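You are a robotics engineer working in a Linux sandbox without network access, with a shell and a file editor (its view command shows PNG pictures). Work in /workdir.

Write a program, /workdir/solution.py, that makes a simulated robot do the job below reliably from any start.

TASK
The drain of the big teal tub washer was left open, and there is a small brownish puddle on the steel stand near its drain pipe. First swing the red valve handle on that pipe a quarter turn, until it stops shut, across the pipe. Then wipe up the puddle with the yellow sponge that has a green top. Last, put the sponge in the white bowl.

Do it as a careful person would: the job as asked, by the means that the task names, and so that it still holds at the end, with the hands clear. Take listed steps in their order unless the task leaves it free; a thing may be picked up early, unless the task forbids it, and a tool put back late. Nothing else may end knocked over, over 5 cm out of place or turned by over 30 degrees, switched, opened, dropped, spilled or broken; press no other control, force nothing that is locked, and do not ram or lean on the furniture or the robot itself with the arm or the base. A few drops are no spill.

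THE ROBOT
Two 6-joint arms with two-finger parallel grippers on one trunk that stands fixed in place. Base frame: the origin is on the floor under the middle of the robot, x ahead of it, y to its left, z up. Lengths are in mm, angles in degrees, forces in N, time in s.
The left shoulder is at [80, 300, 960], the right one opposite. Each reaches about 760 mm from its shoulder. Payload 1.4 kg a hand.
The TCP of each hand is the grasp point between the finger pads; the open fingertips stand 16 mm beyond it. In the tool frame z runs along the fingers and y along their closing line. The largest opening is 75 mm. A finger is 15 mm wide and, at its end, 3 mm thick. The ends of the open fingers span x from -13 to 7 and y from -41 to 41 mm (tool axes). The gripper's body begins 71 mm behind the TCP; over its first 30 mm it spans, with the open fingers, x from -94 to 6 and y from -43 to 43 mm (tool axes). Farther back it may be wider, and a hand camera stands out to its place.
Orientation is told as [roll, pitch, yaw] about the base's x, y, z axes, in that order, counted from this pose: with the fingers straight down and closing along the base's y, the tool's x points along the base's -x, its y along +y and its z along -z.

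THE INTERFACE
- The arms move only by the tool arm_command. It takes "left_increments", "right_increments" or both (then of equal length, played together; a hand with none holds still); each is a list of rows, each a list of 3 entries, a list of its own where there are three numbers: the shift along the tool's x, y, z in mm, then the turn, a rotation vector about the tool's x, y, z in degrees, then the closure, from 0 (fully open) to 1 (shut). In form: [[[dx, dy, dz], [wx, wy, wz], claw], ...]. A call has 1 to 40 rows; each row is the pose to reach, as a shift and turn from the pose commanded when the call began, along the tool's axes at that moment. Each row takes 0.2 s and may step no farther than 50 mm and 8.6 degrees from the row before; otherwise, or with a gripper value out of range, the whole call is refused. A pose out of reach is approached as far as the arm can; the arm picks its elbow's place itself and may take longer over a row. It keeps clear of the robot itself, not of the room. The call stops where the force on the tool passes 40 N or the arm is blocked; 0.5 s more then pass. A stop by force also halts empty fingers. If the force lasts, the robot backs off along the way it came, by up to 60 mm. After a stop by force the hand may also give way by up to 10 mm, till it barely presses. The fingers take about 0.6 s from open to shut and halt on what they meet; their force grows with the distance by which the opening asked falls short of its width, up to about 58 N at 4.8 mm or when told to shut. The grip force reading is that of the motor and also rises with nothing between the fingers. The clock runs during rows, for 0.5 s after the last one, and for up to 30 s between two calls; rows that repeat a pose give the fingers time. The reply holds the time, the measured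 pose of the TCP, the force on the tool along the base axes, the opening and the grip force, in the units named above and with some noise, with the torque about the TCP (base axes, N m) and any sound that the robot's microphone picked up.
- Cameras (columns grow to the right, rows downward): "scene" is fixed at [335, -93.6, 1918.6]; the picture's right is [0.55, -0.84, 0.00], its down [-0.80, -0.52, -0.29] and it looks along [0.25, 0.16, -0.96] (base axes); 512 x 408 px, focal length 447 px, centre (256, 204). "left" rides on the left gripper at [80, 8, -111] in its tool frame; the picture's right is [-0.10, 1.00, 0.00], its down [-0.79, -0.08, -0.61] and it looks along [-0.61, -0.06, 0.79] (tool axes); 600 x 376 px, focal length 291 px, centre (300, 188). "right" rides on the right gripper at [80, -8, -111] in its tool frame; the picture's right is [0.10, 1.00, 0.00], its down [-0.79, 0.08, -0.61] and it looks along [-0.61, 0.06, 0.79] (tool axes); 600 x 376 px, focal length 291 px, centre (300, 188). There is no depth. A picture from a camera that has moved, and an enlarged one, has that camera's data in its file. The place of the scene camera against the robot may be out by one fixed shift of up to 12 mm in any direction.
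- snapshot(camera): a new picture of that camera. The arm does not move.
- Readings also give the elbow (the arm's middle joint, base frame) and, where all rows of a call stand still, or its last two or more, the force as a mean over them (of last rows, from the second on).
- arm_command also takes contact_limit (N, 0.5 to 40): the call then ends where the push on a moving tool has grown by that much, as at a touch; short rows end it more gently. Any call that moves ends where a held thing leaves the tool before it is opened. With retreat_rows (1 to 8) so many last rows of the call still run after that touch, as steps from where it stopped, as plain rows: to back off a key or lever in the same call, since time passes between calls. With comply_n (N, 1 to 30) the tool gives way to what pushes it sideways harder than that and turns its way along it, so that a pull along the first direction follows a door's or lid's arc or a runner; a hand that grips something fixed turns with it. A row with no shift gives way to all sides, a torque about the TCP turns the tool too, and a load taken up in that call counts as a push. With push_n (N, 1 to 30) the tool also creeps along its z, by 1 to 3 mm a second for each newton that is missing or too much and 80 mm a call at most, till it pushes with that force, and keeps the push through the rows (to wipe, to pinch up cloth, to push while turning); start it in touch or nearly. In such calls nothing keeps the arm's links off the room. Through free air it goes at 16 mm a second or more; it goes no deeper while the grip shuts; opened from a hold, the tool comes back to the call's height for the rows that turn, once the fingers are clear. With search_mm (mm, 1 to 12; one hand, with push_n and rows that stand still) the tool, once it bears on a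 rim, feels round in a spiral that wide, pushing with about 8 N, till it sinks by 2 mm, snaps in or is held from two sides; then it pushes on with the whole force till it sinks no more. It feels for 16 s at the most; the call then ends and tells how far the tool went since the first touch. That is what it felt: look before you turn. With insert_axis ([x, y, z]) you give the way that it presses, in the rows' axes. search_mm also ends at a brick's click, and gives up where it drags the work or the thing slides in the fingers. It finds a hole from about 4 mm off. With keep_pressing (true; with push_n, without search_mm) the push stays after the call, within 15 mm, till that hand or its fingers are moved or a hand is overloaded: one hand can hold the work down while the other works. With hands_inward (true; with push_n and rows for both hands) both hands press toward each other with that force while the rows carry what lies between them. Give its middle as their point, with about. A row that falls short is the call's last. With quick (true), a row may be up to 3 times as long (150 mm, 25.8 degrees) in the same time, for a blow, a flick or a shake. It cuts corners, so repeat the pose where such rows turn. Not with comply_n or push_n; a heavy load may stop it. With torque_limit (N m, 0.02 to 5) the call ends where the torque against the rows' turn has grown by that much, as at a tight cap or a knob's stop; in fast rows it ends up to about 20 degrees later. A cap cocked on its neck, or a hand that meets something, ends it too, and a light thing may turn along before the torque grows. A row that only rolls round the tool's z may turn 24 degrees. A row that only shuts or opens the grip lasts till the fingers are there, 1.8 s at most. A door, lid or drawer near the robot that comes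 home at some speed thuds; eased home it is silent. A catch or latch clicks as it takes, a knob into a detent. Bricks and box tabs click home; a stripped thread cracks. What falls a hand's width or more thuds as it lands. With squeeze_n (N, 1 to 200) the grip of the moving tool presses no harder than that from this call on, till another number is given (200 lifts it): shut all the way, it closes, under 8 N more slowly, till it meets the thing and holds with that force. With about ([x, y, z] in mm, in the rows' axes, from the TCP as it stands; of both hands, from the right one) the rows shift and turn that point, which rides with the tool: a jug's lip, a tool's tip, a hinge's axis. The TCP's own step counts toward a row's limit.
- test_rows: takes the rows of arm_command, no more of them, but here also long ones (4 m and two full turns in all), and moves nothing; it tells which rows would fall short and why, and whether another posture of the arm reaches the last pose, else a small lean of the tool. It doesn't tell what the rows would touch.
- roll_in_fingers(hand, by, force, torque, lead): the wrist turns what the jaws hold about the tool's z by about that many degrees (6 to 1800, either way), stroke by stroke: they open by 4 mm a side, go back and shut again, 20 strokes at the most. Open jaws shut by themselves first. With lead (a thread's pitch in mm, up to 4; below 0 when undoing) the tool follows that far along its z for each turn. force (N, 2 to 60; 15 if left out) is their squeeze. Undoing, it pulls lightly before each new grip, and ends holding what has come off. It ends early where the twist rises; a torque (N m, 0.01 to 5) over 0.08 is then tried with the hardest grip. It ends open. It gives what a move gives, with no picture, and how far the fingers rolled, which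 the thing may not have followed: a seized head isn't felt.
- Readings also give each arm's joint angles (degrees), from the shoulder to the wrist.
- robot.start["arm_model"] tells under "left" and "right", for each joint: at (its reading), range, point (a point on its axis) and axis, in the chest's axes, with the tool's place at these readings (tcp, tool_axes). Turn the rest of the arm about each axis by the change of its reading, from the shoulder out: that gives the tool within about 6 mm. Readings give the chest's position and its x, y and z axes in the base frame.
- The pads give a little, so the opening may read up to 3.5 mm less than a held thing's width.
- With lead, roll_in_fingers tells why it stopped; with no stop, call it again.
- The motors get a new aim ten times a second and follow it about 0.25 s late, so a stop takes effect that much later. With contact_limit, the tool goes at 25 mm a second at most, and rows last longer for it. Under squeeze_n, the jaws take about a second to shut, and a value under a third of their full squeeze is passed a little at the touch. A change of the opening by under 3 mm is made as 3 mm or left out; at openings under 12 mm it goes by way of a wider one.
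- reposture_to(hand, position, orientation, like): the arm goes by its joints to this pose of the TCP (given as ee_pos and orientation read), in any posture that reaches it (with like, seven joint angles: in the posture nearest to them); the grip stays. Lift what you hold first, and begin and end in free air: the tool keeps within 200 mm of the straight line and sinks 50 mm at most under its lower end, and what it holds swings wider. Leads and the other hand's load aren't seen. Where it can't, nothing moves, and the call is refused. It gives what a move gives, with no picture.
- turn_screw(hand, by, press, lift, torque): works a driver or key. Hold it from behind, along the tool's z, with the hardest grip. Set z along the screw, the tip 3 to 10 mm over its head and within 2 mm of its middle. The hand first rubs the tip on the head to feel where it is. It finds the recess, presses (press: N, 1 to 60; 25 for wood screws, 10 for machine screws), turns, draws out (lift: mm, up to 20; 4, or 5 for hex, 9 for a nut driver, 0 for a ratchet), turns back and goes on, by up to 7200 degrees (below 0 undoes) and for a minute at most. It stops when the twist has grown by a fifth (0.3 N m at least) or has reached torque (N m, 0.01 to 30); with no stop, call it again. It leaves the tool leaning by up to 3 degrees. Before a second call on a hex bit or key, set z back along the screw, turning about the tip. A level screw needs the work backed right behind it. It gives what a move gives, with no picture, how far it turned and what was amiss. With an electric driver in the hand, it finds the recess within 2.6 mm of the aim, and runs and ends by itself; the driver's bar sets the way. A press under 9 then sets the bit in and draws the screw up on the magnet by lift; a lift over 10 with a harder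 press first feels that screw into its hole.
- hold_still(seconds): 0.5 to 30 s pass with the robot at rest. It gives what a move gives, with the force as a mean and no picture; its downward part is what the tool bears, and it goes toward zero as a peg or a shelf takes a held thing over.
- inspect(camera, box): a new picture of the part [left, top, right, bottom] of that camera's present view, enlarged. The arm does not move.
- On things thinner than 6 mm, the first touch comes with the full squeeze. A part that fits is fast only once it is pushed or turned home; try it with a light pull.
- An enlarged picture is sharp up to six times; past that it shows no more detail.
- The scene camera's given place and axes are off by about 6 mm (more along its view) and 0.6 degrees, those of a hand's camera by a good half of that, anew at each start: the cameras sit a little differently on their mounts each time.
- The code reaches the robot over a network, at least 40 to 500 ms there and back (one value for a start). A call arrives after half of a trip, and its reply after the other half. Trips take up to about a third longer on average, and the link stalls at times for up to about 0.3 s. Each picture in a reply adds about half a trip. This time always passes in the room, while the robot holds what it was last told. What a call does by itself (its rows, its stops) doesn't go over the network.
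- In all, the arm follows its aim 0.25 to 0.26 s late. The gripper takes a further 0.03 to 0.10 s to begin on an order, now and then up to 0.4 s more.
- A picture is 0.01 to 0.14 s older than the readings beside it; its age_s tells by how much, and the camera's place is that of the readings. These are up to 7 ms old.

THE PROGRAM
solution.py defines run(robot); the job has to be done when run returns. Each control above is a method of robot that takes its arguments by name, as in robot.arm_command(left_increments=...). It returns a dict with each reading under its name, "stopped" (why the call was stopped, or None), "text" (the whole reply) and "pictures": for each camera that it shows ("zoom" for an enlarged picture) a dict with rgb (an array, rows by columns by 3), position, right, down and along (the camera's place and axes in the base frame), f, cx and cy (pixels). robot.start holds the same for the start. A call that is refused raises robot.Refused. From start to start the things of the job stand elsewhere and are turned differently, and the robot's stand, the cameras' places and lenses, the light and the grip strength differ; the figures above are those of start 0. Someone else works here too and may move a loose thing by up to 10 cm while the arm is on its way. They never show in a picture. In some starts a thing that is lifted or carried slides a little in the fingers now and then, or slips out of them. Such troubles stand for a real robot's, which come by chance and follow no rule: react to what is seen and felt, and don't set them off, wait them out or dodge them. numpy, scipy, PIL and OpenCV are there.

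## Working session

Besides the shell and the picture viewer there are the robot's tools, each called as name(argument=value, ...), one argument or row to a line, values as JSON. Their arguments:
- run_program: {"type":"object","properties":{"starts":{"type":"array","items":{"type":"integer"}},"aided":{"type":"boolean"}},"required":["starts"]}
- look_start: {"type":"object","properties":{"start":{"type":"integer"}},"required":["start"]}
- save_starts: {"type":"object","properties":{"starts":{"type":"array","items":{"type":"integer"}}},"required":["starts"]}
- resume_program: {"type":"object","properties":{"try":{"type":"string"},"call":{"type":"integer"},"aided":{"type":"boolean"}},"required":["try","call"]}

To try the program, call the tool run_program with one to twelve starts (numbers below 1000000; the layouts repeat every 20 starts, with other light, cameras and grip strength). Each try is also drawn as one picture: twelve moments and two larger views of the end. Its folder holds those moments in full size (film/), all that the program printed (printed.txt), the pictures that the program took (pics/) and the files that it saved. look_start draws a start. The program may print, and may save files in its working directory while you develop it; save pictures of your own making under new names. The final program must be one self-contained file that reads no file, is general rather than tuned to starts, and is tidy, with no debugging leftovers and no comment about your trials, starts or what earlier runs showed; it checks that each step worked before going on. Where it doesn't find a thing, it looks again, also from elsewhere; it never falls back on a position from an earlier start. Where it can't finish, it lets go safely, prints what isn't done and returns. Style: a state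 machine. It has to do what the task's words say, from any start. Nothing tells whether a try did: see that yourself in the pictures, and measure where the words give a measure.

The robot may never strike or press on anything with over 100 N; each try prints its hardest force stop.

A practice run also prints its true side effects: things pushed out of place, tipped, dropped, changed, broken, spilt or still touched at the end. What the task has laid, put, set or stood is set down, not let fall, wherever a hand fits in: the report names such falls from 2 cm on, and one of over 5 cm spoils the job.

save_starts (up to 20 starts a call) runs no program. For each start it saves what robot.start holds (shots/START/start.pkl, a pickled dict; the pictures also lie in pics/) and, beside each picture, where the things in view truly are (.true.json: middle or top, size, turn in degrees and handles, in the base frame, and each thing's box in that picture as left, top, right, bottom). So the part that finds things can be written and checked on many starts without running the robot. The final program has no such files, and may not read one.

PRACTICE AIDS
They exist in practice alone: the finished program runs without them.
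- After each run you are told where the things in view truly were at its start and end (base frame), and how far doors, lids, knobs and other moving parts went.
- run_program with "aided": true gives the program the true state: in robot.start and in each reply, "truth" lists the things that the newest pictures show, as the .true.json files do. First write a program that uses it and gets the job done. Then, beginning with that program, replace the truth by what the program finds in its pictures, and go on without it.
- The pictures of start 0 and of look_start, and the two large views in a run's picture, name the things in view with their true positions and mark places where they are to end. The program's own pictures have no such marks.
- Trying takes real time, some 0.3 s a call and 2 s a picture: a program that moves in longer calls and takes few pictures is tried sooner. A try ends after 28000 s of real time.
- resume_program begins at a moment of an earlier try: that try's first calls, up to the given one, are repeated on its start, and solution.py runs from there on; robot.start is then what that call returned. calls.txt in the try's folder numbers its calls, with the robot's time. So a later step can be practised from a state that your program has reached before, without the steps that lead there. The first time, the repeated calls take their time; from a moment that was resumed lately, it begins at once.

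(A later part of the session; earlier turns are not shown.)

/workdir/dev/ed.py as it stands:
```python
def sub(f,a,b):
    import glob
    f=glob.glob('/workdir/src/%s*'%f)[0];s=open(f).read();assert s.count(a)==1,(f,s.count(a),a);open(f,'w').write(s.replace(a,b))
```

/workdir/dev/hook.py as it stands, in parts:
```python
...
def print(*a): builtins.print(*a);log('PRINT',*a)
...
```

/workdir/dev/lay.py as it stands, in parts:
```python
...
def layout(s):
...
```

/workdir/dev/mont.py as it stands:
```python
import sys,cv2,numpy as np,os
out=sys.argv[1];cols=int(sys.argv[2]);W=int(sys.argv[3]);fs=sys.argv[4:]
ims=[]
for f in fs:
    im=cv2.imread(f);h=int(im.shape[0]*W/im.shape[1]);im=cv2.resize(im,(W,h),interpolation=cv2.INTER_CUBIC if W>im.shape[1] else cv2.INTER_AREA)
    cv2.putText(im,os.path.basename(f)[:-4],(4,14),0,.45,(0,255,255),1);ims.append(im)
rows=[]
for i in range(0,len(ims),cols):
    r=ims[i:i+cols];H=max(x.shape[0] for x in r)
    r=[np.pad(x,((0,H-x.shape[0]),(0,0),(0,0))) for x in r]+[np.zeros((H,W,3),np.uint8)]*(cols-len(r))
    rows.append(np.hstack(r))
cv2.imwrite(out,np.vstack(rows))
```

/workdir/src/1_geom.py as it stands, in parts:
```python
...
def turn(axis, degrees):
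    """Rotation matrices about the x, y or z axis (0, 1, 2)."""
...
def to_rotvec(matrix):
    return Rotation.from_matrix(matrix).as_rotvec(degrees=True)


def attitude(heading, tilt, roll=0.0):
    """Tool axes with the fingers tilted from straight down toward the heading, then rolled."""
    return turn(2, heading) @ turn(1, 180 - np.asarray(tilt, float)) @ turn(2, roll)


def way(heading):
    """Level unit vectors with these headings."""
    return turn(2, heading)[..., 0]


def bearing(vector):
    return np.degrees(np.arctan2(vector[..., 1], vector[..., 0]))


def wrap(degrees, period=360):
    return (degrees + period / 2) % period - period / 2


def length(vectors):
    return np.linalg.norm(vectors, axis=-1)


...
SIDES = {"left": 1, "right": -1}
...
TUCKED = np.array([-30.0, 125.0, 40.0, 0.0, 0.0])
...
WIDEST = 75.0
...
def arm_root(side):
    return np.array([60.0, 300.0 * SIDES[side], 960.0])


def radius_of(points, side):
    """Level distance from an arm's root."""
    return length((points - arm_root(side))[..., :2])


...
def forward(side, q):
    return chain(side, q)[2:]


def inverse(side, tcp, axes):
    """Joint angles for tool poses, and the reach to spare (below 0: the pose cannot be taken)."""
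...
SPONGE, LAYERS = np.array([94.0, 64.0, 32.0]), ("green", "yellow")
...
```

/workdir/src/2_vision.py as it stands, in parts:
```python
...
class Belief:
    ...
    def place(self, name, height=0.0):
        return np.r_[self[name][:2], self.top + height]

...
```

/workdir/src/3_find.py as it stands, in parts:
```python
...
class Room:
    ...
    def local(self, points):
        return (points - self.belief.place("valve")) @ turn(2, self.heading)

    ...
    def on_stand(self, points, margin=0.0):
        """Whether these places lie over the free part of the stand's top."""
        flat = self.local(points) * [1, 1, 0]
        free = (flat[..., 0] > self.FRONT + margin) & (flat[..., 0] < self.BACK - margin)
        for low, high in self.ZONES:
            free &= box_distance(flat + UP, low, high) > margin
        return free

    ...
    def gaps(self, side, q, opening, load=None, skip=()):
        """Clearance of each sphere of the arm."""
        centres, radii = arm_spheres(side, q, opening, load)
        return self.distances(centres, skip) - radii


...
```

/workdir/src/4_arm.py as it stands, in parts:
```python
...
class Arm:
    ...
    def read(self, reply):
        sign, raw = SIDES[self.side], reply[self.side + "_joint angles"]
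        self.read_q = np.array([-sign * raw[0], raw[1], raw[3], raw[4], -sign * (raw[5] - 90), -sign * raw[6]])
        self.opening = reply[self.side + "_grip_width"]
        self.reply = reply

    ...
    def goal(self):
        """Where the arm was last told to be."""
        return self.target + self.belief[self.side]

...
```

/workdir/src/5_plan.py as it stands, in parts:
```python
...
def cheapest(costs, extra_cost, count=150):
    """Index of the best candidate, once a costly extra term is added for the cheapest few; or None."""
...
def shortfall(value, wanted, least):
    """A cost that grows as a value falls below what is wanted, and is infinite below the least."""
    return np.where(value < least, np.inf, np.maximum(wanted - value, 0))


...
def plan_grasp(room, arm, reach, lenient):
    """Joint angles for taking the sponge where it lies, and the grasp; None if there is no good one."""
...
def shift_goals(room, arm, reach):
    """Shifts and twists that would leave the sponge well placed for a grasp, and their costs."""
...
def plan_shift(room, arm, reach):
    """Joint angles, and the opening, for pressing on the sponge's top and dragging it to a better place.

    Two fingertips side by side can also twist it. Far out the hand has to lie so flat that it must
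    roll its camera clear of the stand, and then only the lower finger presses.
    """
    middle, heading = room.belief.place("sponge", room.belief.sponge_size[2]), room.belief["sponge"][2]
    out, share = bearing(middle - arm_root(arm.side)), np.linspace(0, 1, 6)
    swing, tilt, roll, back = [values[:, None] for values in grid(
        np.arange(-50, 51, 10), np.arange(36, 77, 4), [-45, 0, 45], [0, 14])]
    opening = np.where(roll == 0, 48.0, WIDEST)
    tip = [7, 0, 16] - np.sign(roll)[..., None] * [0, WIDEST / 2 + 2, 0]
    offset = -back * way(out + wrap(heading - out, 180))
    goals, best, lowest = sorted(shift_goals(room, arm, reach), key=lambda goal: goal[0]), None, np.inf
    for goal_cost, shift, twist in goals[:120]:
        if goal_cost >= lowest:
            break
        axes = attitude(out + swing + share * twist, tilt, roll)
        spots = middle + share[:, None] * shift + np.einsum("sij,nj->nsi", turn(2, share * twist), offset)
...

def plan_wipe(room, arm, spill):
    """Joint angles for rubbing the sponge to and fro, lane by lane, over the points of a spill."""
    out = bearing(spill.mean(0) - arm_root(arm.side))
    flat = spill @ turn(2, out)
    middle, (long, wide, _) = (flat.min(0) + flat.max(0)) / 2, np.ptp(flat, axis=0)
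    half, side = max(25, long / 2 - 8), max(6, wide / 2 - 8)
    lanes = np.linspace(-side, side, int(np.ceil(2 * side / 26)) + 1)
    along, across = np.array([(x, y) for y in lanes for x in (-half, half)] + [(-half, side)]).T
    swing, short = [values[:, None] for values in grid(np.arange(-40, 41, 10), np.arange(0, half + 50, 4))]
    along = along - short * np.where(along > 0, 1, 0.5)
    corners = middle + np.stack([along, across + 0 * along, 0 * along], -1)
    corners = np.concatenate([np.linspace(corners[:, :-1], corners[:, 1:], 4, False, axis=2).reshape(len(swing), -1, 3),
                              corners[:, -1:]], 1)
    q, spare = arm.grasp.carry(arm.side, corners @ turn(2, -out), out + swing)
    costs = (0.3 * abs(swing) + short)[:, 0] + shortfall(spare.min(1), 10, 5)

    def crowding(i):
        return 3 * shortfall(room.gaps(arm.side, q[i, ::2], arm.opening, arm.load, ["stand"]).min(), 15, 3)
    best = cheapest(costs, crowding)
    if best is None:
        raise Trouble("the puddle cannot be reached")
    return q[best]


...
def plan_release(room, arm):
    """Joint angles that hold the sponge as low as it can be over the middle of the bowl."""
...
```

```bash
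cd /workdir && grep -v '   pic' runs/026_start241/log.txt | awk '/== FIND_PUDDLE/{p=1} p' | cut -c1-170 | head -190
```

```text
== FIND_PUDDLE t 160.8
   r t164 [ 311.5 -417.8 1031.4] h-25 t46 miss [ 1.1 -1.1  5.5] F [ 2. -2.  2.] w75.0/0 sp [ 577. -299.  895.] -85 top 927.0
   spills 12 [(array([-30.5, 136.7]), 2992)]
   spills 13 [(array([-30.6, 136.7]), 3233)]
   obs 13 brown True [0. 0.] [ 523.9 -442.6] top 861.8
== FIND_SPONGE t 164.2
   bowl 15 [ 795.8 -262.1  917.8] asked [ 792.4 -261.7  917.8] (0.78, array([183.2, 180.1, 177.3], dtype=float32), np.float32(190.50906), np.float64(1.0))
   obs 17 green False [0. 0.] [ 580.6 -299.7   96.2] top 861.8
   obs 17 green True [0.7 0.6] [ 553.7 -303.2   94.9] top 861.2
   obs 17 green True [1.4 0.2] [ 578.5 -302.2   95.9] top 861.6
   obs 17 green False [13.5  0.7] [ 580.6 -299.7   96.2] top 861.8
   sponge 17 [ 580.6 -299.7   96.2] 0.8920048455481526 -90
   obs 17 green True [1.4 0.2] [ 578.5 -302.2   95.9] top 861.6
   r t172 [ 491.1 -286.7 1067.1] h-10 t25 miss [-0.1 -0.3  0.2] F [-1.  0.  0.] w75.0/0 sp [ 577. -299.  895.] -85 top 927.0
   obs 18 red False None [ 449.3 -561.9  225.3] top 861.6
   obs 18 brown False None [ 523.8 -443.2] top 861.6
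   obs 18 green True [0.3 1.9] [ 576.4 -298.8   95.9] top 860.9
   r t176 [ 522.7 -313.4  993.3] h15 t25 miss [-0.6 -0.3 -0.4] F [ 0. -0.  1.] w75.0/0 sp [ 577. -299.  895.] -85 top 927.0
   obs 19 red False None [ 447.  -559.1  225.3] top 860.9
   obs 19 brown True [0.2 0.1] [ 521.6 -439.8] top 861.0
   obs 19 green True [0.4 0.7] [ 576.4 -297.9   95.8] top 860.8
   plan_grasp 0.0s None
== SHIFT_SPONGE t 177.8
   plan_shift 1.9s 
   r t184 [ 522.7 -312.2  991.2] h15 t25 miss [-0.2  0.1 -3.3] F [-1.  1. -0.] w48.1/0 sp [ 577. -299.  895.] -85 top 927.0
   r t187 [ 570.8 -301.8  967.2] h40 t48 miss [-0.1  0.8  1.5] F [ 5. -1.  1.] w48.1/0 sp [ 577. -299.  895.] -85 top 927.0
   obs 20 green True [0.4 2.1] [ 575.  -298.    95.4] top 860.8
   r t191 [ 571.3 -302.4  940.3] h40 t48 miss [ 0.4  0.2 -0.4] F [0. 0. 1.] w48.1/0 sp [ 577. -299.  895.] -85 top 927.0
   r t192 [ 568.2 -303.2  931.7] h41 t47 miss [-2.7 -0.6 -9. ] F [ 1. -0.  3.] w48.1/0 sp [ 576. -299.  894.] -85 top 926.0
   r t194 [ 566.  -303.7  928.5] h57 t47 miss [ -6.3   0.2 -12.2] F [-4.  2.  1.] w48.1/0 sp [ 572. -300.  895.] -84 top 929.0
   r t196 [ 571.4 -303.9  935.3] h56 t48 miss [-0.9 -0.  -5.4] F [-3.  1. -1.] w48.1/0 sp [ 575. -300.  895.] -84 top 928.0
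   r t198 [ 573.1 -304.2  977.8] h56 t48 miss [ 0.8 -0.3 -2.9] F [-3.  2. -1.] w48.1/0 sp [ 577. -300.  895.] -83 top 927.0
   r t200 [ 573.1 -304.2  977.8] h56 t48 miss [ 0.8 -0.3 -2.9] F [-4.  1. -1.] w75.0/0 sp [ 577. -300.  895.] -83 top 927.0
== FIND_SPONGE t 199.6
   r t205 [ 309.2 -415.8 1029.4] h-25 t46 miss [-1.1  0.9  3.5] F [2. 0. 2.] w75.0/0 sp [ 577. -300.  895.] -83 top 927.0
   bowl 22 [ 793.8 -258.8  916.8] asked [ 793.4 -259.2  916.8] (0.77, array([180.2, 178.5, 176.4], dtype=float32), np.float32(190.01846), np.float64(1.0))
   obs 24 green False [0. 0.] [ 578.  -297.9   97.2] top 860.8
   obs 24 green True [0.7 0.4] [ 551.1 -303.2   96.7] top 860.5
   obs 24 green True [1.3 0.4] [ 576.4 -300.5   97.6] top 860.5
   obs 24 green False [13.6  0.4] [ 578.  -297.9   97.2] top 860.8
   sponge 24 [ 578.  -297.9   97.2] 0.8760826115922719 -90
   obs 24 green True [1.3 0.4] [ 576.4 -300.5   97.6] top 860.5
   r t211 [ 490.1 -285.5 1065.5] h-10 t25 miss [ 1.1 -0.6 -0.3] F [-4.  0. -2.] w75.0/0 sp [ 577. -300.  895.] -83 top 927.0
   obs 25 red False None [ 446.8 -559.3  225.4] top 860.5
   obs 25 brown False None [ 521.3 -440.2] top 860.5
   obs 25 green True [0.2 0.7] [ 576.6 -300.4   97.6] top 860.3
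   r t216 [ 535.9 -315.3  996.8] h14 t20 miss [ 2.3 -3.4 -0.6] F [-6.  0. -3.] w75.0/0 sp [ 577. -300.  895.] -83 top 927.0
   obs 26 red False None [ 446.9 -559.2  225.4] top 860.3
   obs 26 brown True [0.2 0.1] [ 521.5 -440. ] top 860.3
   obs 26 green True [0.3 0.7] [ 576.2 -300.3   97.6] top 860.6
   plan_grasp 0.0s (array([  4. ,   0. , -45.2]), array([13. , 62.5, 34.7, 83.4, 55.5, 90.7]))
== GRASP_SPONGE t 217.3
   plan_grasp 0.0s (array([  4. ,   0. , -45.2]), array([13. , 62.5, 34.7, 83.4, 55.5, 90.7]))
   r t224 [ 576.  -297.   979.6] h-72 t56 miss [ 0.4 -0.7 -5.3] F [3. 0. 0.] w75.0/0 sp [ 577. -300.  895.] -83 top 927.0
   obs 27 green True [0.4 9.4] [ 575.7 -296.9   96.5] top 860.0
   plan_grasp 0.0s None
PRINT GRASP_SPONGE: the sponge cannot be taken where it lies
== RECOVER t 225.4
   r t229 [ 574.9 -297.7  983.5] h-72 t56 miss [-0.3 -1.  -0. ] F [1. 0. 0.] w75.0/0 sp [ 577. -300.  895.] -83 top 927.0
   r t231 [ 569.8 -280.4 1033.5] h-66 t58 miss [-0.3  0.5 -1.1] F [-2. -2. -2.] w75.0/0 sp [ 577. -300.  895.] -83 top 927.0
   r t233 [ 569.8 -280.4 1033.5] h-66 t58 miss [-0.3  0.5 -1.1] F [3. 1. 0.] w75.0/0 sp [ 577. -300.  895.] -83 top 927.0
   r t238 [ 310.4 -417.6 1029.1] h-25 t46 miss [ 0.  -0.8  3.2] F [2. 1. 2.] w75.0/0 sp [ 577. -300.  895.] -83 top 927.0
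== FIND_SPONGE t 237.7
   bowl 29 [ 793.7 -259.   916. ] asked [ 793.3 -259.4  916. ] (0.78, array([182.4, 178.9, 177.5], dtype=float32), np.float32(190.00768), np.float64(1.0))
   obs 31 green False [0. 0.] [ 578.2 -298.1   97.5] top 860.0
   obs 31 green True [0.7 0.4] [ 551.1 -303.3   96.7] top 859.8
   obs 31 green True [1.4 0.2] [ 576.2 -300.6   97.4] top 859.9
   obs 31 green False [13.6  0.6] [ 578.2 -298.1   97.5] top 860.0
   sponge 31 [ 578.2 -298.1   97.5] 0.8842838804327893 -90
   obs 31 green True [1.4 0.2] [ 576.2 -300.6   97.4] top 859.9
   r t244 [ 488.7 -284.4 1065.6] h-9 t25 miss [-0.1  0.7  0.4] F [-6. -2. -4.] w75.0/0 sp [ 577. -300.  895.] -83 top 927.0
   obs 32 red False None [ 446.5 -559.4  225.3] top 859.9
   obs 32 brown False None [ 521.2 -440.4] top 859.9
   obs 32 green True [0.2 2.2] [ 575.9 -300.5   97.4] top 859.9
   r t249 [ 535.6 -313.2  997.9] h14 t21 miss [ 2.7 -1.2  0.8] F [-7. -0. -2.] w75.0/0 sp [ 577. -300.  895.] -83 top 927.0
   obs 33 red False None [ 446.2 -559.2  225.3] top 859.9
   obs 33 brown True [0.2 0.1] [ 520.9 -440.2] top 859.9
   obs 33 green True [0.3 0.6] [ 576.  -300.5   97.4] top 860.1
   plan_grasp 0.0s (array([  4. ,   0. , -45.2]), array([13. , 62.8, 34.2, 83.8, 55.5, 91.1]))
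== GRASP_SPONGE t 250.4
   plan_grasp 0.0s (array([  4. ,   0. , -45.2]), array([13. , 62.8, 34.2, 83.8, 55.5, 91.1]))
   r t257 [ 576.3 -296.4  983.2] h-72 t56 miss [ 0.9  0.2 -1.2] F [6. 1. 2.] w75.0/0 sp [ 577. -300.  895.] -83 top 927.0
   obs 34 green True [0.3 4. ] [ 575.8 -297.8   96.3] top 859.9
   plan_grasp 0.0s None
PRINT GRASP_SPONGE: the sponge cannot be taken where it lies
== RECOVER t 258.3
   r t262 [ 575.9 -297.4  985. ] h-72 t56 miss [-0.2 -0.7 -0.7] F [ 0. -1. -1.] w75.0/0 sp [ 577. -300.  895.] -83 top 927.0
   r t264 [ 569.9 -281.  1038.1] h-66 t57 miss [-1.1 -0.1  1.2] F [-10.  -4.  -5.] w75.0/0 sp [ 577. -300.  895.] -83 top 927.0
   r t266 [ 570.5 -280.2 1041.6] h-66 t57 miss [-0.5  0.7  4.7] F [-2. -2. -2.] w75.0/0 sp [ 577. -300.  895.] -83 top 927.0
   r t270 [ 310.1 -416.3 1030.4] h-25 t46 miss [-0.3  0.4  4.5] F [2. 0. 2.] w75.0/0 sp [ 577. -300.  895.] -83 top 927.0
== FIND_SPONGE t 270.5
   bowl 36 [ 793.5 -259.1  915.9] asked [ 793.1 -259.5  915.9] (0.76, array([182.3, 179.7, 178. ], dtype=float32), np.float32(190.00565), np.float64(1.0))
   obs 38 green False [0. 0.] [ 578.3 -298.3   96.8] top 859.9
   obs 38 green True [0.7 0.4] [ 551.1 -303.4   96.7] top 859.7
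   obs 38 green True [1.3 0.1] [ 576.2 -300.7   97.4] top 859.8
   obs 38 green False [13.6  0.5] [ 578.3 -298.3   96.8] top 859.9
   sponge 38 [ 578.3 -298.3   96.8] 0.8811124694376528 -90
   obs 38 green True [1.3 0.1] [ 576.2 -300.7   97.4] top 859.8
   r t277 [ 490.1 -282.4 1064.9] h-10 t25 miss [ 1.3  2.7 -0.3] F [-6. -0. -4.] w75.0/0 sp [ 577. -300.  895.] -83 top 927.0
   obs 39 red False None [ 446.3 -559.4  225.3] top 859.8
   obs 39 brown False None [ 521.1 -440.5] top 859.8
   obs 39 green True [0.3 1.4] [ 576.  -300.6   97.4] top 859.9
   r t282 [ 534.4 -312.4  998.1] h14 t20 miss [ 1.4 -0.4  1. ] F [-4.  1. -1.] w75.0/0 sp [ 577. -300.  895.] -83 top 927.0
   obs 40 red False None [ 446.1 -559.3  225.3] top 859.9
   obs 40 brown True [0.2 0.1] [ 521.  -440.4] top 859.9
   obs 40 green True [0.3 0.3] [ 576.  -300.6   97.4] top 860.1
   plan_grasp 0.0s (array([  4. ,   0. , -45.2]), array([13. , 62.8, 34.2, 83.8, 55.5, 91. ]))
== GRASP_SPONGE t 283.1
   plan_grasp 0.0s (array([  4. ,   0. , -45.2]), array([13. , 62.8, 34.2, 83.8, 55.5, 91. ]))
   r t290 [ 575.4 -296.5  981.5] h-72 t56 miss [-0.1  0.1 -2.8] F [-0. -1.  0.] w75.0/0 sp [ 577. -300.  895.] -83 top 927.0
   obs 41 green True [0.3 0.9] [ 575.7 -299.4   96.8] top 860.0
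   plan_grasp 0.0s (array([  0. ,   0. , -42.2]), array([12.3, 63.1, 33.8, 83.8, 54. , 90.8]))
   r t294 [ 577.  -300.6  970.2] h-72 t55 miss [ 1.3 -1.2 -3. ] F [ 1. -1.  1.] w75.0/0 sp [ 577. -300.  895.] -83 top 927.0
   r t297 [ 573.8 -301.7  897.7] h-79 t54 miss [-1.9 -2.3 -4.5] F [-11.  -3.  -1.] w75.0/0 sp [ 577. -300.  895.] -83 top 927.0
   r t302 [ 573.7 -300.8  889.7] h-79 t54 miss [ -2.   -1.5 -12.5] F [-1. -0. -1.] w25.7/9 sp [ 577. -301.  895.] -80 top 928.0
   r t304 [ 575.  -300.3  925.5] h-77 t54 miss [-0.6 -0.9  1.3] F [12.  4.  0.] w25.7/9 sp [ 578. -300.  930.] -80 top 963.0
   load 42 False
PRINT GRASP_SPONGE: the sponge has slid in the fingers
== RECOVER t 305.5
   plan_rest 0.0s 
   r t313 [ 576.  -299.7  929.1] h0 t54 miss [-1.1 -0.7 -3.2] F [-5.  1.  1.] w25.7/9 sp [ 581. -299.  939.] 1 top 973.0
   r t315 [ 578.1 -298.8  901.1] h0 t54 miss [ 1.   0.2 -1.2] F [0. 0. 2.] w25.7/9 sp [ 583. -299.  911.] 0 top 944.0
   r t317 [ 577.8 -298.8  900.8] h0 t54 miss [ 0.7  0.2 -1.4] F [-1.  0.  2.] w75.0/0 sp [ 590. -298.  895.] -7 top 927.0
   r t320 [ 569.3 -298.8  965.9] h0 t54 miss [1.1 0.  3. ] F [ 1.  0. -3.] w75.0/0 sp [ 590. -298.  895.] -7 top 927.0
   r t324 [ 309.6 -418.  1030.7] h-25 t46 miss [-0.7 -1.2  4.9] F [ 3. -1.  2.] w75.0/0 sp [ 590. -298.  895.] -7 top 927.0
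== FIND_SPONGE t 323.5
   bowl 44 [ 794.2 -259.2  916. ] asked [ 793.  -259.6  916. ] (0.76, array([181.2, 178.7, 178. ], dtype=float32), np.float32(189.73238), np.float64(1.0))
   obs 46 green False [19.4  0.2] [ 588.7 -292.   173.4] top 860.0
   obs 46 green True [0.5 0.6] [ 585.8 -320.5  173. ] top 859.6
   obs 46 green True [0.9 0.9] [ 589.1 -296.5  172.8] top 859.3
   obs 46 green False [13.8  0.8] [ 588.7 -292.   173.4] top 860.0
   sponge 46 [ 588.7 -292.   173.4] 0.8792855084989917 -90
   obs 46 green True [0.9 0.9] [ 589.1 -296.5  172.8] top 859.3
   r t330 [ 491.1 -260.3 1057.3] h-19 t30 miss [0.9 0.9 1.2] F [-4. -1. -4.] w75.0/0 sp [ 590. -298.  895.] -7 top 927.0
   obs 47 red False None [ 446.7 -559.2  225.3] top 859.3
   obs 47 brown False None [ 521.5 -440. ] top 859.3
   obs 47 green True [0.5 1.6] [ 589.2 -296.3  172.8] top 859.3
   r t335 [ 537.1 -314.1  993.5] h14 t25 miss [ 0.9 -3.2  1.4] F [-2. -0.  0.] w75.0/0 sp [ 590. -298.  895.] -7 top 927.0
   obs 48 red False None [ 446.7 -559.   225.3] top 859.3
   obs 48 brown True [0.2 1.4] [ 521.8 -439.7] top 859.3
   obs 48 green True [0.3 1.1] [ 589.3 -296.1  172.8] top 859.3
   plan_grasp 0.0s (array([ 28. ,   0. , -42.2]), array([  3. ,  21.4, 112.5,  -7.5,   8.3,   6.1]))
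== GRASP_SPONGE t 336.2
   plan_grasp 0.0s (array([ 28. ,   0. , -42.2]), array([  3. ,  21.4, 112.5,  -7.5,   8.3,   6.1]))
   r t340 [ 561.9 -292.4  982. ] h-7 t54 miss [0.4 0.2 1.5] F [ 4. -1.  1.] w75.0/0 sp [ 590. -298.  895.] -7 top 927.0
   obs 49 green True [ 0.7 42.6] [ 584.9 -296.4  172.1] top 861.1
   plan_grasp 0.0s (array([ 28. ,   0. , -45.2]), array([  3.4,  19.8, 114.7,  -9.5,   9.3,   6.5]))
   r t344 [ 556.8 -293.6  978.9] h-8 t56 miss [-0.4 -1.1  1.5] F [ 5. -1. -0.] w75.0/0 sp [ 590. -298.  895.] -7 top 927.0
   r t348 [ 558.1 -292.5  905. ] h-8 t55 miss [ 0.9  0.  -1.4] F [ 1. -1.  3.] w75.0/0 sp [ 590. -298.  895.] -7 top 927.0
   r t353 [ 557.7 -292.5  903.6] h-8 t55 miss [ 0.5  0.  -2.8] F [-3. -0.  1.] w19.2/10 sp [ 590. -298.  895.] -7 top 928.0
   r t355 [ 557.7 -292.2  931.3] h-8 t56 miss [0.5 0.3 3. ] F [ 1. -0. -3.] w19.2/10 sp [ 590. -299.  921.] -8 top 954.0
   load 50 False
== WIPE t 356.3
   plan_wipe 0.0s 
   r t361 [ 464.1 -440.5  928.4] h-27 t56 miss [0.1 0.  4. ] F [ 3. -0.  0.] w19.2/9 sp [ 493. -453.  918.] -26 top 952.0
   load 51 False
   r t364 [ 464.2 -440.5  903.9] h-27 t55 miss [ 0.3 -0.  -2.5] F [-4.  2.  2.] w19.2/10 sp [ 493. -453.  895.] -26 top 928.0
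   r t366 [ 461.7 -439.9  899.9] h-27 t54 miss [-2.2  0.5 -6.4] F [ 1. -0.  4.] w19.2/10 sp [ 492. -453.  894.] -25 top 927.0
   r t378 [ 473.8 -396.3  901.9] h-27 t54 miss [-3.6 -0.4 -4.4] F [ 4. -1.  2.] w19.2/10 sp [ 503. -413.  894.] -26 top 927.0
   r t379 [ 476.6 -396.6  907.2] h-27 t55 miss [-0.8 -0.7  0.8] F [ 4. -1. -4.] w19.2/9 sp [ 505. -412.  897.] -27 top 931.0
   r t380 [ 477.7 -396.3  931.7] h-27 t56 miss [ 0.3 -0.4  3.3] F [-0. -0. -3.] w19.2/10 sp [ 506. -412.  922.] -26 top 955.0
== CHECK_STAND t 380.5
   r t384 [ 435.3 -506.2  993.5] h-41 t64 miss [0.6 1.  1.1] F [-1.  0. -3.] w19.2/10 sp [ 460. -528.  988.] -43 top 1025.0
   spills 52 []
== FIND_BOWL t 383.5
   r t386 [ 435.3 -506.2  994.2] h-41 t64 miss [0.5 1.  1.8] F [ 0.  1. -3.] w19.2/10 sp [ 460. -528.  988.] -43 top 1026.0
   bowl 54 [ 798.2 -258.9  917.1] asked [ 796.4 -259.9  917.1] (0.79, array([180.9, 179.8, 177.2], dtype=float32), np.float32(190.05626), np.float64(1.0))
== PUT_IN_BOWL t 386.1
   plan_release 0.3s 
   r t396 [ 768.7 -259.9  989.7] h3 t67 miss [0.2 0.7 2.9] F [-4. -1.  0.] w19.2/10 sp [ 805. -261.  984.] 3 top 1023.0
   load 55 False
   bowl 55 None asked [ 798.2 -258.9  917.1] (0.09, array([154.1, 147.3, 140.3], dtype=float32), np.float32(67.457054), np.float64(0.8))
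   bowl 56 [ 798.6 -259.3  917.1] asked [ 798.2 -258.9  917.1] (0.69, array([166.4, 163.7, 159.7], dtype=float32), np.float32(178.90256), np.float64(0.44))
   r t402 [ 769.2 -259.2  921.1] h4 t64 miss [ 0.6  1.3 -2.7] F [-11.  -1.  -1.] w19.2/10 sp [ 804. -260.  914.] 3 top 952.0
   r t404 [ 771.6 -257.9  925.5] h4 t65 miss [3.1 2.7 1.7] F [-4. -0.  2.] w74.5/0 sp [ 795. -260.  906.] 14 top 944.0
   r t407 [ 761.9 -258.4  985.4] h4 t65 miss [ 1.2  0.1 -0.1] F [-0.  0. -2.] w74.5/0 sp [ 795. -260.  906.] 14 top 944.0
== CHECK_BOWL t 407.4
   r t412 [ 311.9 -414.8 1030. ] h-25 t46 miss [1.5 2.  4.1] F [ 2. -0.  2.] w74.5/0 sp [ 795. -260.  906.] 14 top 944.0
   bowl 58 [ 791.4 -260.3  917.1] asked [ 792.4 -263.9  917.1] (0.7, array([145.1, 141.7, 138.1], dtype=float32), np.float32(185.15646), np.float64(1.0))
PRINT All done.
```

```bash
cd /workdir && ls runs/026_start241/d42* runs/026_start241/d50* runs/026_start241/d49* runs/026_start241/d55*; grep -n 'load\|PRINT' runs/027_start443/log.txt; python dev/mont.py /tmp/m.png 2 700 runs/026_start241/d42* runs/026_start241/d49* runs/026_start241/d50* runs/026_start241/d55*
```

```text
runs/026_start241/d42_grasp_sponge_right.jpg
runs/026_start241/d49_grasp_sponge_right.jpg
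runs/026_start241/d50_grasp_sponge_right.jpg
runs/026_start241/d55_put_in_bowl_right.jpg
115:   load 24 False
116:PRINT GRASP_SPONGE: the sponge has slid in the fingers
158:   load 32 True
163:   load 33 True
182:   load 37 True
195:PRINT All done.
```

View /tmp/m.png

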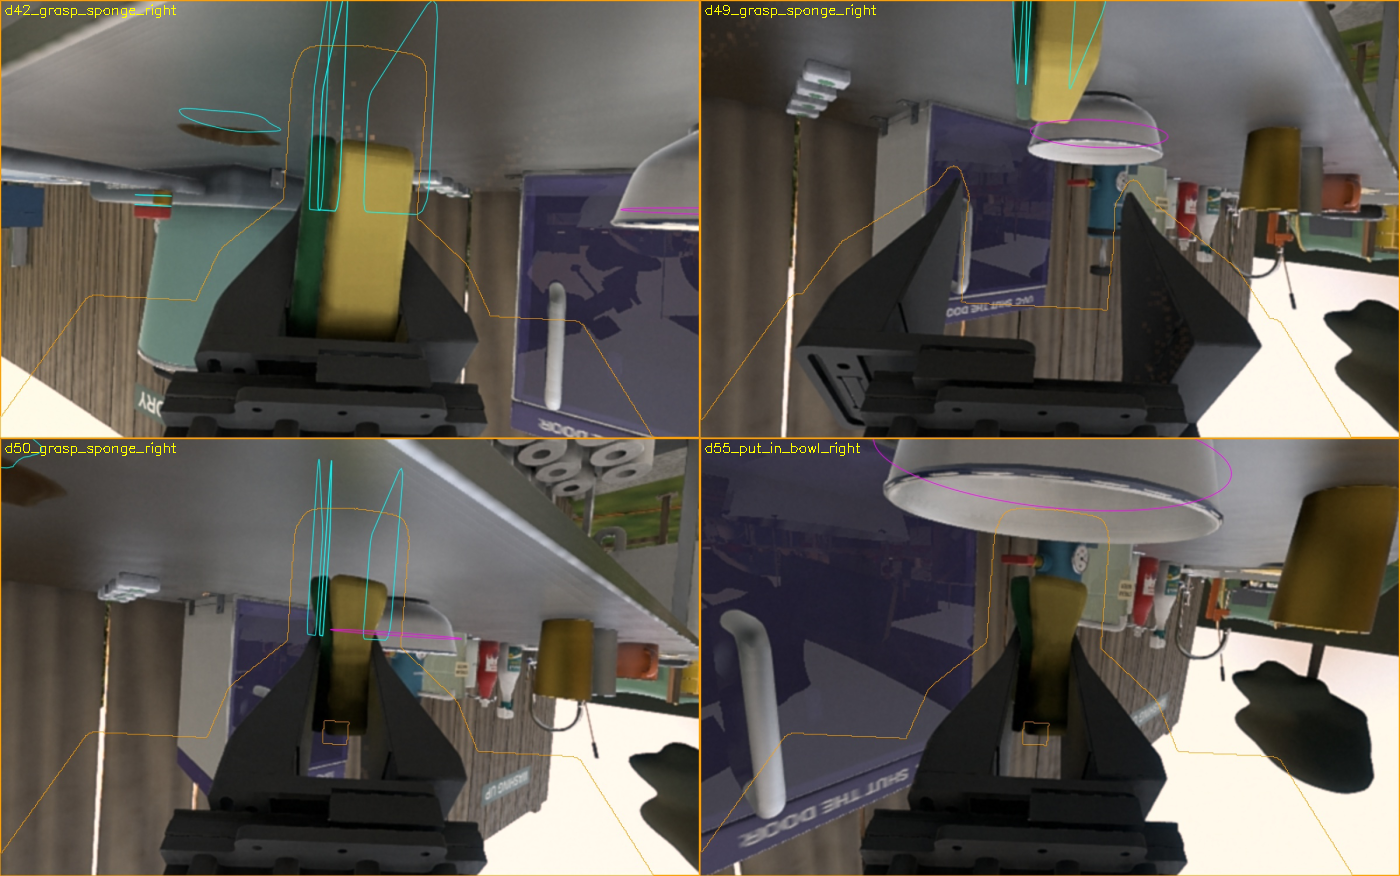

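```bash
cd /workdir && cat dev/t_plan.py && cat dev/ed.py && ls dev
```

```text
import sys
exec(open('dev/lay.py').read().split("if __name__")[0])
def desc(side,q):
    p,R=forward(side,q);return 'r%.0f z%.0f h%.0f t%.0f j6 %.0f'%(radius_of(p,side),p[2]-862,bearing(R[:,2]),np.degrees(np.arccos(-R[2,2])),q[5])
for s in map(int,sys.argv[1:] or range(20)):
    B,room,arm,b=layout(s);side=arm.side;reach=max(radius_of(B.place('puddle'),side)+8,radius_of(B.place('bowl'),side)-30)
    out='%d'%s
    for k in range(3):
        t=time.time();g=plan_grasp(room,arm,reach,False)
        if g:break
        r=plan_shift(room,arm,reach)
        if r is None:out+=' NOSHIFT';g=plan_grasp(room,arm,reach,True);break
        q,op=r;p,R=forward(side,q[[0,-1]]);T=R[1]@R[0].T;tw=to_rotvec(T)[2];c=B.place('sponge',32);c2=p[1]+T@(c-p[0])
        out+=' | shift %s tw%.0f op%.0f (%s) gap%.0f %.1fs'%((c2-c)[:2],tw,op,desc(side,q[0]),room.gaps(side,q,op,skip=['sponge']).min(),time.time()-t);B['sponge'][:]=[*c2[:2],B['sponge'][2]+tw]
    if not g:print(out,'NO GRASP');continue
    q,arm.grasp=g;arm.load=arm.grasp.spheres;arm.opening=30;room.sponge_lies=False;f=arm.grasp.lying.T@arm.grasp.foot
    out+=' | grasp b%.0f %s'%(f[0],desc(side,q))
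    try:
        w=plan_wipe(room,arm,B.place('puddle')+40*way(np.arange(0,360,20)));p,R=forward(side,w);fr=radius_of(p+R@arm.grasp.foot,side)-radius_of(B.place('puddle'),side)
        out+=' | wipe %.0f..%.0f gap%.0f'%(fr.min(),fr.max(),room.gaps(side,w,30,arm.load,['stand']).min())
        t=time.time();q=plan_release(room,arm);p,R=forward(side,q);ft=p+R@arm.grasp.foot-B.place('bowl')
        out+=' | rel %s off%.0f foot%.0f gap%.0f %.1fs'%(desc(side,q),length(ft[:2]),ft[2],room.gaps(side,q,75,skip=['inside']).min(),time.time()-t)
    except Trouble as e:out+=' !! %s'%e
    print(out)
def sub(f,a,b):
    import glob
    f=glob.glob('/workdir/src/%s*'%f)[0];s=open(f).read();assert s.count(a)==1,(f,s.count(a),a);open(f,'w').write(s.replace(a,b))
b.sh
base.py
bowlset.py
common.py
dq.pkl
e1.py
e10.py
e11.py
e12.py
e13.py
e14.py
e15.py
e16.py
e17.py
e2.py
e3.py
e4.py
e5.py
e6.py
e7.py
e8.py
e9.py
ed.py
fit.pkl
fit1.py
fit_shape.py
hook.py
k2.py
kin.py
lay.py
mont.py
quiet.py
replay.py
sum.py
t_b10.py
t_b11.py
t_b12.py
t_b2.py
t_b3.py
t_b4.py
t_b5.py
t_b6.py
t_b7.py
t_b8.py
t_b9.py
t_batch.py
t_col.py
t_contact.py
t_find.py
t_fing.py
t_fing2.py
t_fr2.py
t_fric.py
t_hold.py
t_hover.py
t_lat.py
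t_plan.py
t_plinth.py
t_rel.py
t_size.py
t_sp.py
t_swing.py
t_tint.py
t_track.py
t_track2.py
wire.py
```

```bash
cd /workdir && cp -r src src_old5 && python - <<'E'
import sys;sys.path.insert(0,'dev')
from ed import sub
sub(3,"        if max(abs(left), abs(right), foot) < 38:","        if max(abs(left), abs(right), foot * SPONGE[2] / belief.sponge_size[2]) < 38:")
E
cat dev/lay.py; sed -i 's/arm.load=arm.grasp.spheres;//' dev/t_plan.py; grep -n "load" dev/lay.py; python dev/t_plan.py
```

```text
import pickle,sys,json,glob,time
for f in sorted(glob.glob('src/[1-5]*.py')):exec(open(f).read())
np.set_printoptions(suppress=True,linewidth=200,precision=0)
def truth(s):
    T={}
    for cam in('left','right','scene'):
        for x in json.load(open(f'shots/{s}/pics/000_{cam}.true.json'))['things']:T[x['name']]=x
    return T
class FakeArm:
    def __init__(s,side):s.side=side;s.opening=75.;s.load=None;s.grasp=None;s.goal=np.r_[45*SIDES[side],TUCKED]
def layout(s):
    T=truth(s);v=T['washer drain valve'];B=Belief()
    h=bearing(np.array(v['handles'][0])-v['pivot']);h=round(h/5)*5
    if s==1:h=-45
    if s in(6,12):h=45
    B.restart('valve',[*v['pivot'][:2],h]);room=Room(B,h)
    c=np.array(T['sponge']['corners']);e=[c[1]-c[0],c[2]-c[1]]
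    B.restart('sponge',[*T['sponge']['centre'][:2],wrap(bearing(max(e,key=length)),180)]);room.sponge_lies=True
    B.restart('puddle',room.world([-28,137,0])[:2])
    b=np.array(T['enamel bowl']['centre'][:2])
    if 'bowl' in B.part:B.restart('bowl',b);room.bowl_stands=True
    else:room.bowl=np.r_[b,918]
    side='right' if s==1 else 'left'
    return B,room,FakeArm(side),b
if __name__=='__main__':
  for s in range(20):
    B,room,arm,b=layout(s);root=arm_root(arm.side)
    sp=B.place('sponge');d=sp-root
    print(s,arm.side,'valve',B['valve'],'sp',B['sponge'],'loc',room.local(sp)[:2],'r %.0f off %.0f'%(length(d[:2]),wrap(B['sponge'][2]-bearing(d),180)),'bowl',b,room.local(np.r_[b,862])[:2],'r %.0f'%length(b-root[:2]),'pud r %.0f'%length((B.place('puddle')-root)[:2]), 'other arm r %.0f'%length((sp-root*[1,-1,1])[:2]))
7:        for x in json.load(open(f'shots/{s}/pics/000_{cam}.true.json'))['things']:T[x['name']]=x
10:    def __init__(s,side):s.side=side;s.opening=75.;s.load=None;s.grasp=None;s.goal=np.r_[45*SIDES[side],TUCKED]
0 | grasp b0 r494 z21 h-95 t52 j6 88 | wipe -41..12 gap74 | rel r628 z43 h1 t43 j6 0 off3 foot22 gap5 1.7s
1 | grasp b24 r520 z21 h73 t54 j6 -89 | wipe -32..33 gap18 | rel r714 z57 h3 t63 j6 0 off3 foot40 gap3 2.1s
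2 | grasp b0 r560 z21 h-6 t42 j6 0 | wipe -40..17 gap67 | rel r629 z43 h13 t42 j6 -0 off0 foot22 gap6 0.6s
3 | grasp b28 r592 z24 h-75 t56 j6 53 | wipe -41..12 gap87 | rel r723 z60 h-7 t68 j6 -0 off1 foot42 gap4 1.5s
4 | shift [20.  0.] tw30 op48 (r537 z48 h15 t48 j6 -26) gap32 1.7s | grasp b20 r552 z21 h-71 t54 j6 56 | wipe -32..33 gap69 | rel r712 z54 h5 t63 j6 -0 off3 foot36 gap2 1.9s
5 | shift [-120. -100.] tw-0 op75 (r747 z68 h-15 t76 j6 -45) gap17 1.7s | grasp b12 r666 z21 h-11 t54 j6 -11 | wipe -44..9 gap11 | rel r577 z40 h-11 t30 j6 0 off7 foot15 gap6 0.5s
6 | grasp b0 r394 z21 h34 t42 j6 4 | wipe -32..33 gap59 | rel r444 z37 h76 t30 j6 0 off3 foot16 gap6 0.3s
7 | shift [-20.   0.] tw60 op48 (r617 z48 h-41 t48 j6 16) gap32 0.9s | grasp b0 r605 z21 h-47 t42 j6 22 | wipe -40..17 gap71 | rel r586 z39 h-2 t33 j6 -0 off3 foot18 gap6 0.5s
8 | grasp b-0 r562 z21 h-78 t48 j6 64 | wipe -38..20 gap69 | rel r589 z39 h9 t33 j6 0 off4 foot19 gap6 0.8s
9 | shift [-40.  -0.] tw60 op48 (r642 z48 h-37 t48 j6 16) gap32 0.8s | grasp b0 r610 z21 h-36 t42 j6 15 | wipe -31..32 gap60 | rel r573 z37 h6 t30 j6 0 off3 foot16 gap6 0.3s
10 | grasp b0 r603 z21 h-7 t42 j6 -5 | wipe -31..32 gap60 | rel r605 z39 h10 t36 j6 0 off2 foot18 gap5 0.6s
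11 | shift [-40.   0.] tw45 op48 (r668 z47 h-26 t52 j6 7) gap32 0.7s | grasp b0 r637 z21 h-25 t46 j6 7 | wipe -42..12 gap73 | rel r590 z39 h6 t34 j6 -0 off3 foot18 gap6 0.6s
12 | grasp b0 r350 z21 h102 t42 j6 -70 | wipe -32..33 gap59 | rel r371 z37 h67 t30 j6 -0 off3 foot16 gap6 0.3s
13 | grasp b0 r509 z21 h59 t52 j6 -90 | wipe -41..12 gap74 | rel r664 z49 h-3 t52 j6 0 off0 foot28 gap6 1.6s
14 | shift [-0.  0.] tw-30 op48 (r595 z48 h20 t48 j6 -36) gap32 1.4s | grasp b20 r588 z21 h30 t54 j6 -46 | wipe -42..13 gap85 | rel r584 z46 h-3 t33 j6 -0 off6 foot19 gap6 1.3s
15 | grasp b0 r508 z21 h-63 t44 j6 56 | wipe -34..29 gap63 | rel r671 z49 h5 t53 j6 -0 off3 foot28 gap6 0.9s
16 | grasp b0 r470 z21 h-24 t42 j6 16 | wipe -31..32 gap60 | rel r594 z39 h9 t36 j6 -0 off2 foot18 gap5 0.7s
17 | grasp b28 r671 z24 h-4 t56 j6 -9 | wipe -41..12 gap86 | rel r543 z49 h-6 t32 j6 -0 off7 foot15 gap6 0.5s
18 | grasp b0 r642 z21 h-7 t46 j6 0 | wipe -31..32 gap64 | rel r459 z37 h4 t31 j6 0 off4 foot17 gap6 0.6s
19 | grasp b12 r560 z21 h31 t54 j6 -54 | wipe -40..17 gap80 | rel r631 z42 h-7 t42 j6 -0 off3 foot18 gap3 2.3s
```

```bash
cd /workdir && cat > dev/t_mc.py <<'E'
import sys
exec(open('dev/lay.py').read().split("if __name__")[0])
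class FA(FakeArm):
    def __init__(s,side):s.side=side;s.opening=75.;s.grasp=None;s.goal=np.r_[45*SIDES[side],TUCKED]
    @property
    def load(s):return None if s.grasp is None else s.grasp.spheres
rng=np.random.default_rng(int(sys.argv[1]));what=sys.argv[2]
res=collections.Counter()
for s in range(20):
  for rep in range(int(sys.argv[3])):
    B,room,_,b=layout(s)
    while True:
        d=rng.uniform(30,100)*way(rng.uniform(0,360));p=B.place(what)+d
        other=B.place('bowl' if what=='sponge' else 'sponge')
        if room.on_stand(p,60 if what=='sponge' else 75) and length(p-other)>130 and length(p-B.place('puddle'))>90 and room.local(p)[1]>70:break
    B[what][:2]=p[:2]
    if what=='sponge':B['sponge'][2]+=rng.uniform(-20,20)
    pl=np.array([B.place(n) for n in('sponge','puddle','bowl')]);side=min(SIDES,key=lambda sd:radius_of(pl,sd).max());arm=FA(side)
    reach=max(radius_of(B.place('puddle'),side)+8,radius_of(B.place('bowl'),side)-30)
    out='%d %s r(sp,pud,bowl) %s'%(s,side,radius_of(pl,side));g=None;n=0
    for k in range(4):
        g=plan_grasp(room,arm,reach,k>=3)
        if g:break
        r=plan_shift(room,arm,reach)
        if r is None:out+=' NOSHIFT';g=plan_grasp(room,arm,reach,True);break
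        n+=1;q,op=r;p,R=forward(side,q[[0,-1]]);T=R[1]@R[0].T;tw=to_rotvec(T)[2];c=B.place('sponge',32);c2=p[1]+T@(c-p[0]);B['sponge'][:]=[*c2[:2],B['sponge'][2]+tw]
    if not g:print(out,'NO GRASP');res['nograsp']+=1;continue
    keep=B['sponge'].copy();flips=0
    for _ in range(4):
        B['sponge'][:]=keep+rng.normal(0,[2.5,2.5,1.2]);flips+=plan_grasp(room,arm,reach,True) is None
    B['sponge'][:]=keep
    if flips:print(out,'FLIPS',flips);res['flip']+=1
    q,arm.grasp=g;arm.opening=30;room.sponge_lies=False
    try:
        w=plan_wipe(room,arm,B.place('puddle')+40*way(np.arange(0,360,20)))
        q=plan_release(room,arm);p,R=forward(side,q);ft=p+R@arm.grasp.foot-B.place('bowl');res['ok']+=1;res['shifts%d'%n]+=1
        if ft[2]>44:print(out,'high',ft[2]);res['high']+=1
    except Trouble as e:print(out,'!!',e);res[str(e)]+=1
print(res)
E
(timeout 560 python dev/t_mc.py 1 sponge 5 > /tmp/mc1.txt 2>&1 &  timeout 560 python dev/t_mc.py 2 bowl 5 > /tmp/mc2.txt 2>&1; wait); cat /tmp/mc1.txt; echo; cat /tmp/mc2.txt
```

```text
5 left r(sp,pud,bowl) [707. 688. 586.] NOSHIFT NO GRASP
5 left r(sp,pud,bowl) [704. 688. 586.] NOSHIFT NO GRASP
5 left r(sp,pud,bowl) [791. 688. 586.] NOSHIFT NO GRASP
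17 left r(sp,pud,bowl) [687. 710. 565.] NOSHIFT NO GRASP
19 left r(sp,pud,bowl) [573. 685. 642.] FLIPS 1
Counter({'ok': 96, 'shifts0': 49, 'shifts1': 47, 'nograsp': 4, 'flip': 1})

1 right r(sp,pud,bowl) [523. 483. 810.] !! the bowl cannot be reached
1 right r(sp,pud,bowl) [523. 483. 771.] high 46.54518677937483
5 left r(sp,pud,bowl) [755. 688. 596.] NOSHIFT NO GRASP
Counter({'ok': 98, 'shifts0': 63, 'shifts1': 35, 'the bowl cannot be reached': 1, 'high': 1, 'nograsp': 1})
```

```bash
cd /workdir && cat > dev/t_mc2.py <<'E'
import sys
exec(open('dev/t_mc.py').read().split("rng=")[0])
rng=np.random.default_rng(3)
for s in (5,17):
  for what in ('sponge','bowl'):
   for rep in range(14 if what=='sponge' else 6):
    B,room,_,b=layout(s)
    while True:
        d=rng.uniform(30,100)*way(rng.uniform(0,360));p=B.place(what)+d
        other=B.place('bowl' if what=='sponge' else 'sponge')
        if room.on_stand(p,60 if what=='sponge' else 75) and length(p-other)>130 and length(p-B.place('puddle'))>90 and room.local(p)[1]>70:break
    B[what][:2]=p[:2]
    if what=='sponge':B['sponge'][2]+=rng.uniform(-20,20)
    pl=np.array([B.place(n) for n in('sponge','puddle','bowl')]);side='left';arm=FA(side)
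    reach=max(radius_of(B.place('puddle'),side)+8,radius_of(B.place('bowl'),side)-30)
    g=plan_grasp(room,arm,reach,False)
    if g:continue
    t=time.time();r=plan_shift(room,arm,reach)
    if r is None:print(s,what,'loc',room.local(pl)[:,:2].tolist().__repr__()[:0],room.local(pl)[:,:2].ravel(),'hd',wrap(B['sponge'][2]-bearing(pl[0]-arm_root(side)),180).round(),'r',radius_of(pl,side),'goals',len(list(shift_goals(room,arm,reach))),'root',room.local(arm_root(side))[:2],'%.1fs'%(time.time()-t))
E
python dev/t_mc2.py; python dev/lay.py | sed -n '6p;18p'
```

```text
5 sponge loc  [ 21. 225. -28. 137. -75. 318.] hd 3.0 r [702. 688. 586.] goals 169 root [-650.  430.] 7.1s
5 sponge loc  [111. 161. -28. 137. -75. 318.] hd 6.0 r [807. 688. 586.] goals 111 root [-650.  430.] 0.7s
5 sponge loc  [ 64. 321. -28. 137. -75. 318.] hd 0.0 r [722. 688. 586.] goals 95 root [-650.  430.] 5.8s
5 sponge loc  [ 79. 149. -28. 137. -75. 318.] hd 13.0 r [782. 688. 586.] goals 162 root [-650.  430.] 1.0s
5 sponge loc  [101. 136. -28. 137. -75. 318.] hd 22.0 r [806. 688. 586.] goals 135 root [-650.  430.] 0.7s
5 bowl loc  [ 78. 231. -28. 137. -47. 283.] hd 4.0 r [755. 688. 621.] goals 20 root [-650.  430.] 1.4s
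5 bowl loc  [ 78. 231. -28. 137. -77. 274.] hd 4.0 r [755. 688. 594.] goals 93 root [-650.  430.] 3.2s
17 sponge loc  [ 73. 203. -28. 137. -88. 423.] hd 27.0 r [774. 710. 565.] goals 313 root [-650.  480.] 1.4s
17 bowl loc  [ 20. 284. -28. 137. -83. 367.] hd 12.0 r [698. 710. 578.] goals 201 root [-650.  480.] 7.2s
5 left valve [ 710. -130.    0.] sp [788. 101. -11.] loc [ 78. 231.] r 755 off 4 bowl [635. 188.] [-75. 318.] r 586 pud r 688 other arm r 831
17 left valve [ 710. -180.    0.] sp [730. 104.  -4.] loc [ 20. 284.] r 698 off 12 bowl [622. 243.] [-88. 423.] r 565 pud r 710 other arm r 782
```

```bash
cd /workdir && python - <<'E'
import sys;sys.path.insert(0,'dev')
from ed import sub
old=open('src/5_plan.py').read()
a=old.index("    opening = np.where(roll == 0, 48.0, WIDEST)");b=old.index("def plan_wipe")
new='''    opening = np.where(roll[:, 0] == 0, 48.0, WIDEST)
    tip = [7, 0, 16] - np.sign(roll)[..., None] * [0, WIDEST / 2 + 2, 0]
    offset = -back * way(out + wrap(heading - out, 180))

    def paths(shift, twist):
        axes = attitude(out + swing + share * twist, tilt, roll)
        spots = middle + share[:, None] * shift + np.einsum("sij,nj->nsi", turn(2, share * twist), offset)
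        return inverse(arm.side, spots - (axes @ tip[..., None])[..., 0], axes)

    def crowding(path, i):
        return 1.5 * shortfall(room.gaps(arm.side, path[i], opening[i], skip=["sponge"]).min(), 16, 7)
    starts = paths(np.zeros(3), 0)[0][:, 0]
    blocked = np.array([crowding(starts, i) for i in range(len(starts))]) == np.inf
    best, lowest = None, np.inf
    for goal_cost, shift, twist in sorted(shift_goals(room, arm, reach), key=lambda goal: goal[0])[:200]:
        if goal_cost >= lowest:
            break
        q, spare = paths(shift, twist)
        costs = (0.3 * abs(tilt - 48) + 0.4 * back + np.where(roll == 0, 0, np.inf if twist else 15))[:, 0]
        costs = np.where(blocked, np.inf, goal_cost + costs + shortfall(spare.min(1), 12, 6))
        i = cheapest(costs, lambda i: crowding(q, i), 40)
        if i is not None and costs[i] + crowding(q, i) < lowest:
            best, lowest = (q[i], opening[i]), costs[i] + crowding(q, i)
    return best


'''
open('src/5_plan.py','w').write(old[:a]+new+old[b:])
E
python dev/t_mc2.py; python dev/t_plan.py 4 5 7 9 11 14 | cut -c1-130
```

```text
5 sponge loc  [111. 161. -28. 137. -75. 318.] hd 6.0 r [807. 688. 586.] goals 111 root [-650.  430.] 1.2s
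5 sponge loc  [ 64. 321. -28. 137. -75. 318.] hd 0.0 r [722. 688. 586.] goals 95 root [-650.  430.] 1.9s
5 sponge loc  [ 79. 149. -28. 137. -75. 318.] hd 13.0 r [782. 688. 586.] goals 162 root [-650.  430.] 1.5s
5 sponge loc  [101. 136. -28. 137. -75. 318.] hd 22.0 r [806. 688. 586.] goals 135 root [-650.  430.] 1.5s
5 bowl loc  [ 78. 231. -28. 137. -47. 283.] hd 4.0 r [755. 688. 621.] goals 20 root [-650.  430.] 1.7s
5 bowl loc  [ 78. 231. -28. 137. -77. 274.] hd 4.0 r [755. 688. 594.] goals 93 root [-650.  430.] 1.8s
17 sponge loc  [ 73. 203. -28. 137. -88. 423.] hd 27.0 r [774. 710. 565.] goals 313 root [-650.  480.] 2.0s
4 | shift [20.  0.] tw30 op48 (r537 z48 h15 t48 j6 -26) gap32 2.2s | grasp b20 r552 z21 h-71 t54 j6 56 | wipe -32..33 gap69 | rel 
5 | shift [-120. -100.] tw-0 op75 (r747 z68 h-15 t76 j6 -45) gap17 1.2s | grasp b12 r666 z21 h-11 t54 j6 -11 | wipe -44..9 gap11 |
7 | shift [-20.  -0.] tw60 op48 (r617 z48 h-51 t48 j6 25) gap32 1.4s | grasp b0 r605 z21 h-47 t42 j6 22 | wipe -40..17 gap71 | rel
9 | shift [-40.  -0.] tw60 op48 (r642 z48 h-37 t48 j6 16) gap32 1.3s | grasp b0 r610 z21 h-36 t42 j6 15 | wipe -31..32 gap60 | rel
11 | shift [-40.   0.] tw45 op48 (r668 z47 h-26 t52 j6 7) gap32 1.2s | grasp b0 r637 z21 h-25 t46 j6 7 | wipe -42..12 gap73 | rel 
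14 | shift [-0.  0.] tw-30 op48 (r595 z48 h20 t48 j6 -36) gap32 1.8s | grasp b20 r588 z21 h30 t54 j6 -46 | wipe -42..13 gap85 | re
```

```bash
cd /workdir && python dev/t_plan.py | sed 's/ [0-9.]*s//g' > /tmp/p0.txt && python - <<'E'
import sys;sys.path.insert(0,'dev')
from ed import sub
sub(5,"    costs = np.where(lenient or costs < costs.min() + 20, costs + abs(skew) + shortfall(spare, 14, 5), np.inf)\n",
"    costs = np.where(lenient or costs < costs.min() + 20, costs + abs(skew), np.inf)\n    costs += shortfall(spare, 14, 5 if lenient else 9)\n")
E
python dev/t_plan.py | sed 's/ [0-9.]*s//g' > /tmp/p1.txt; diff /tmp/p0.txt /tmp/p1.txt
```

```text
(no output)
```

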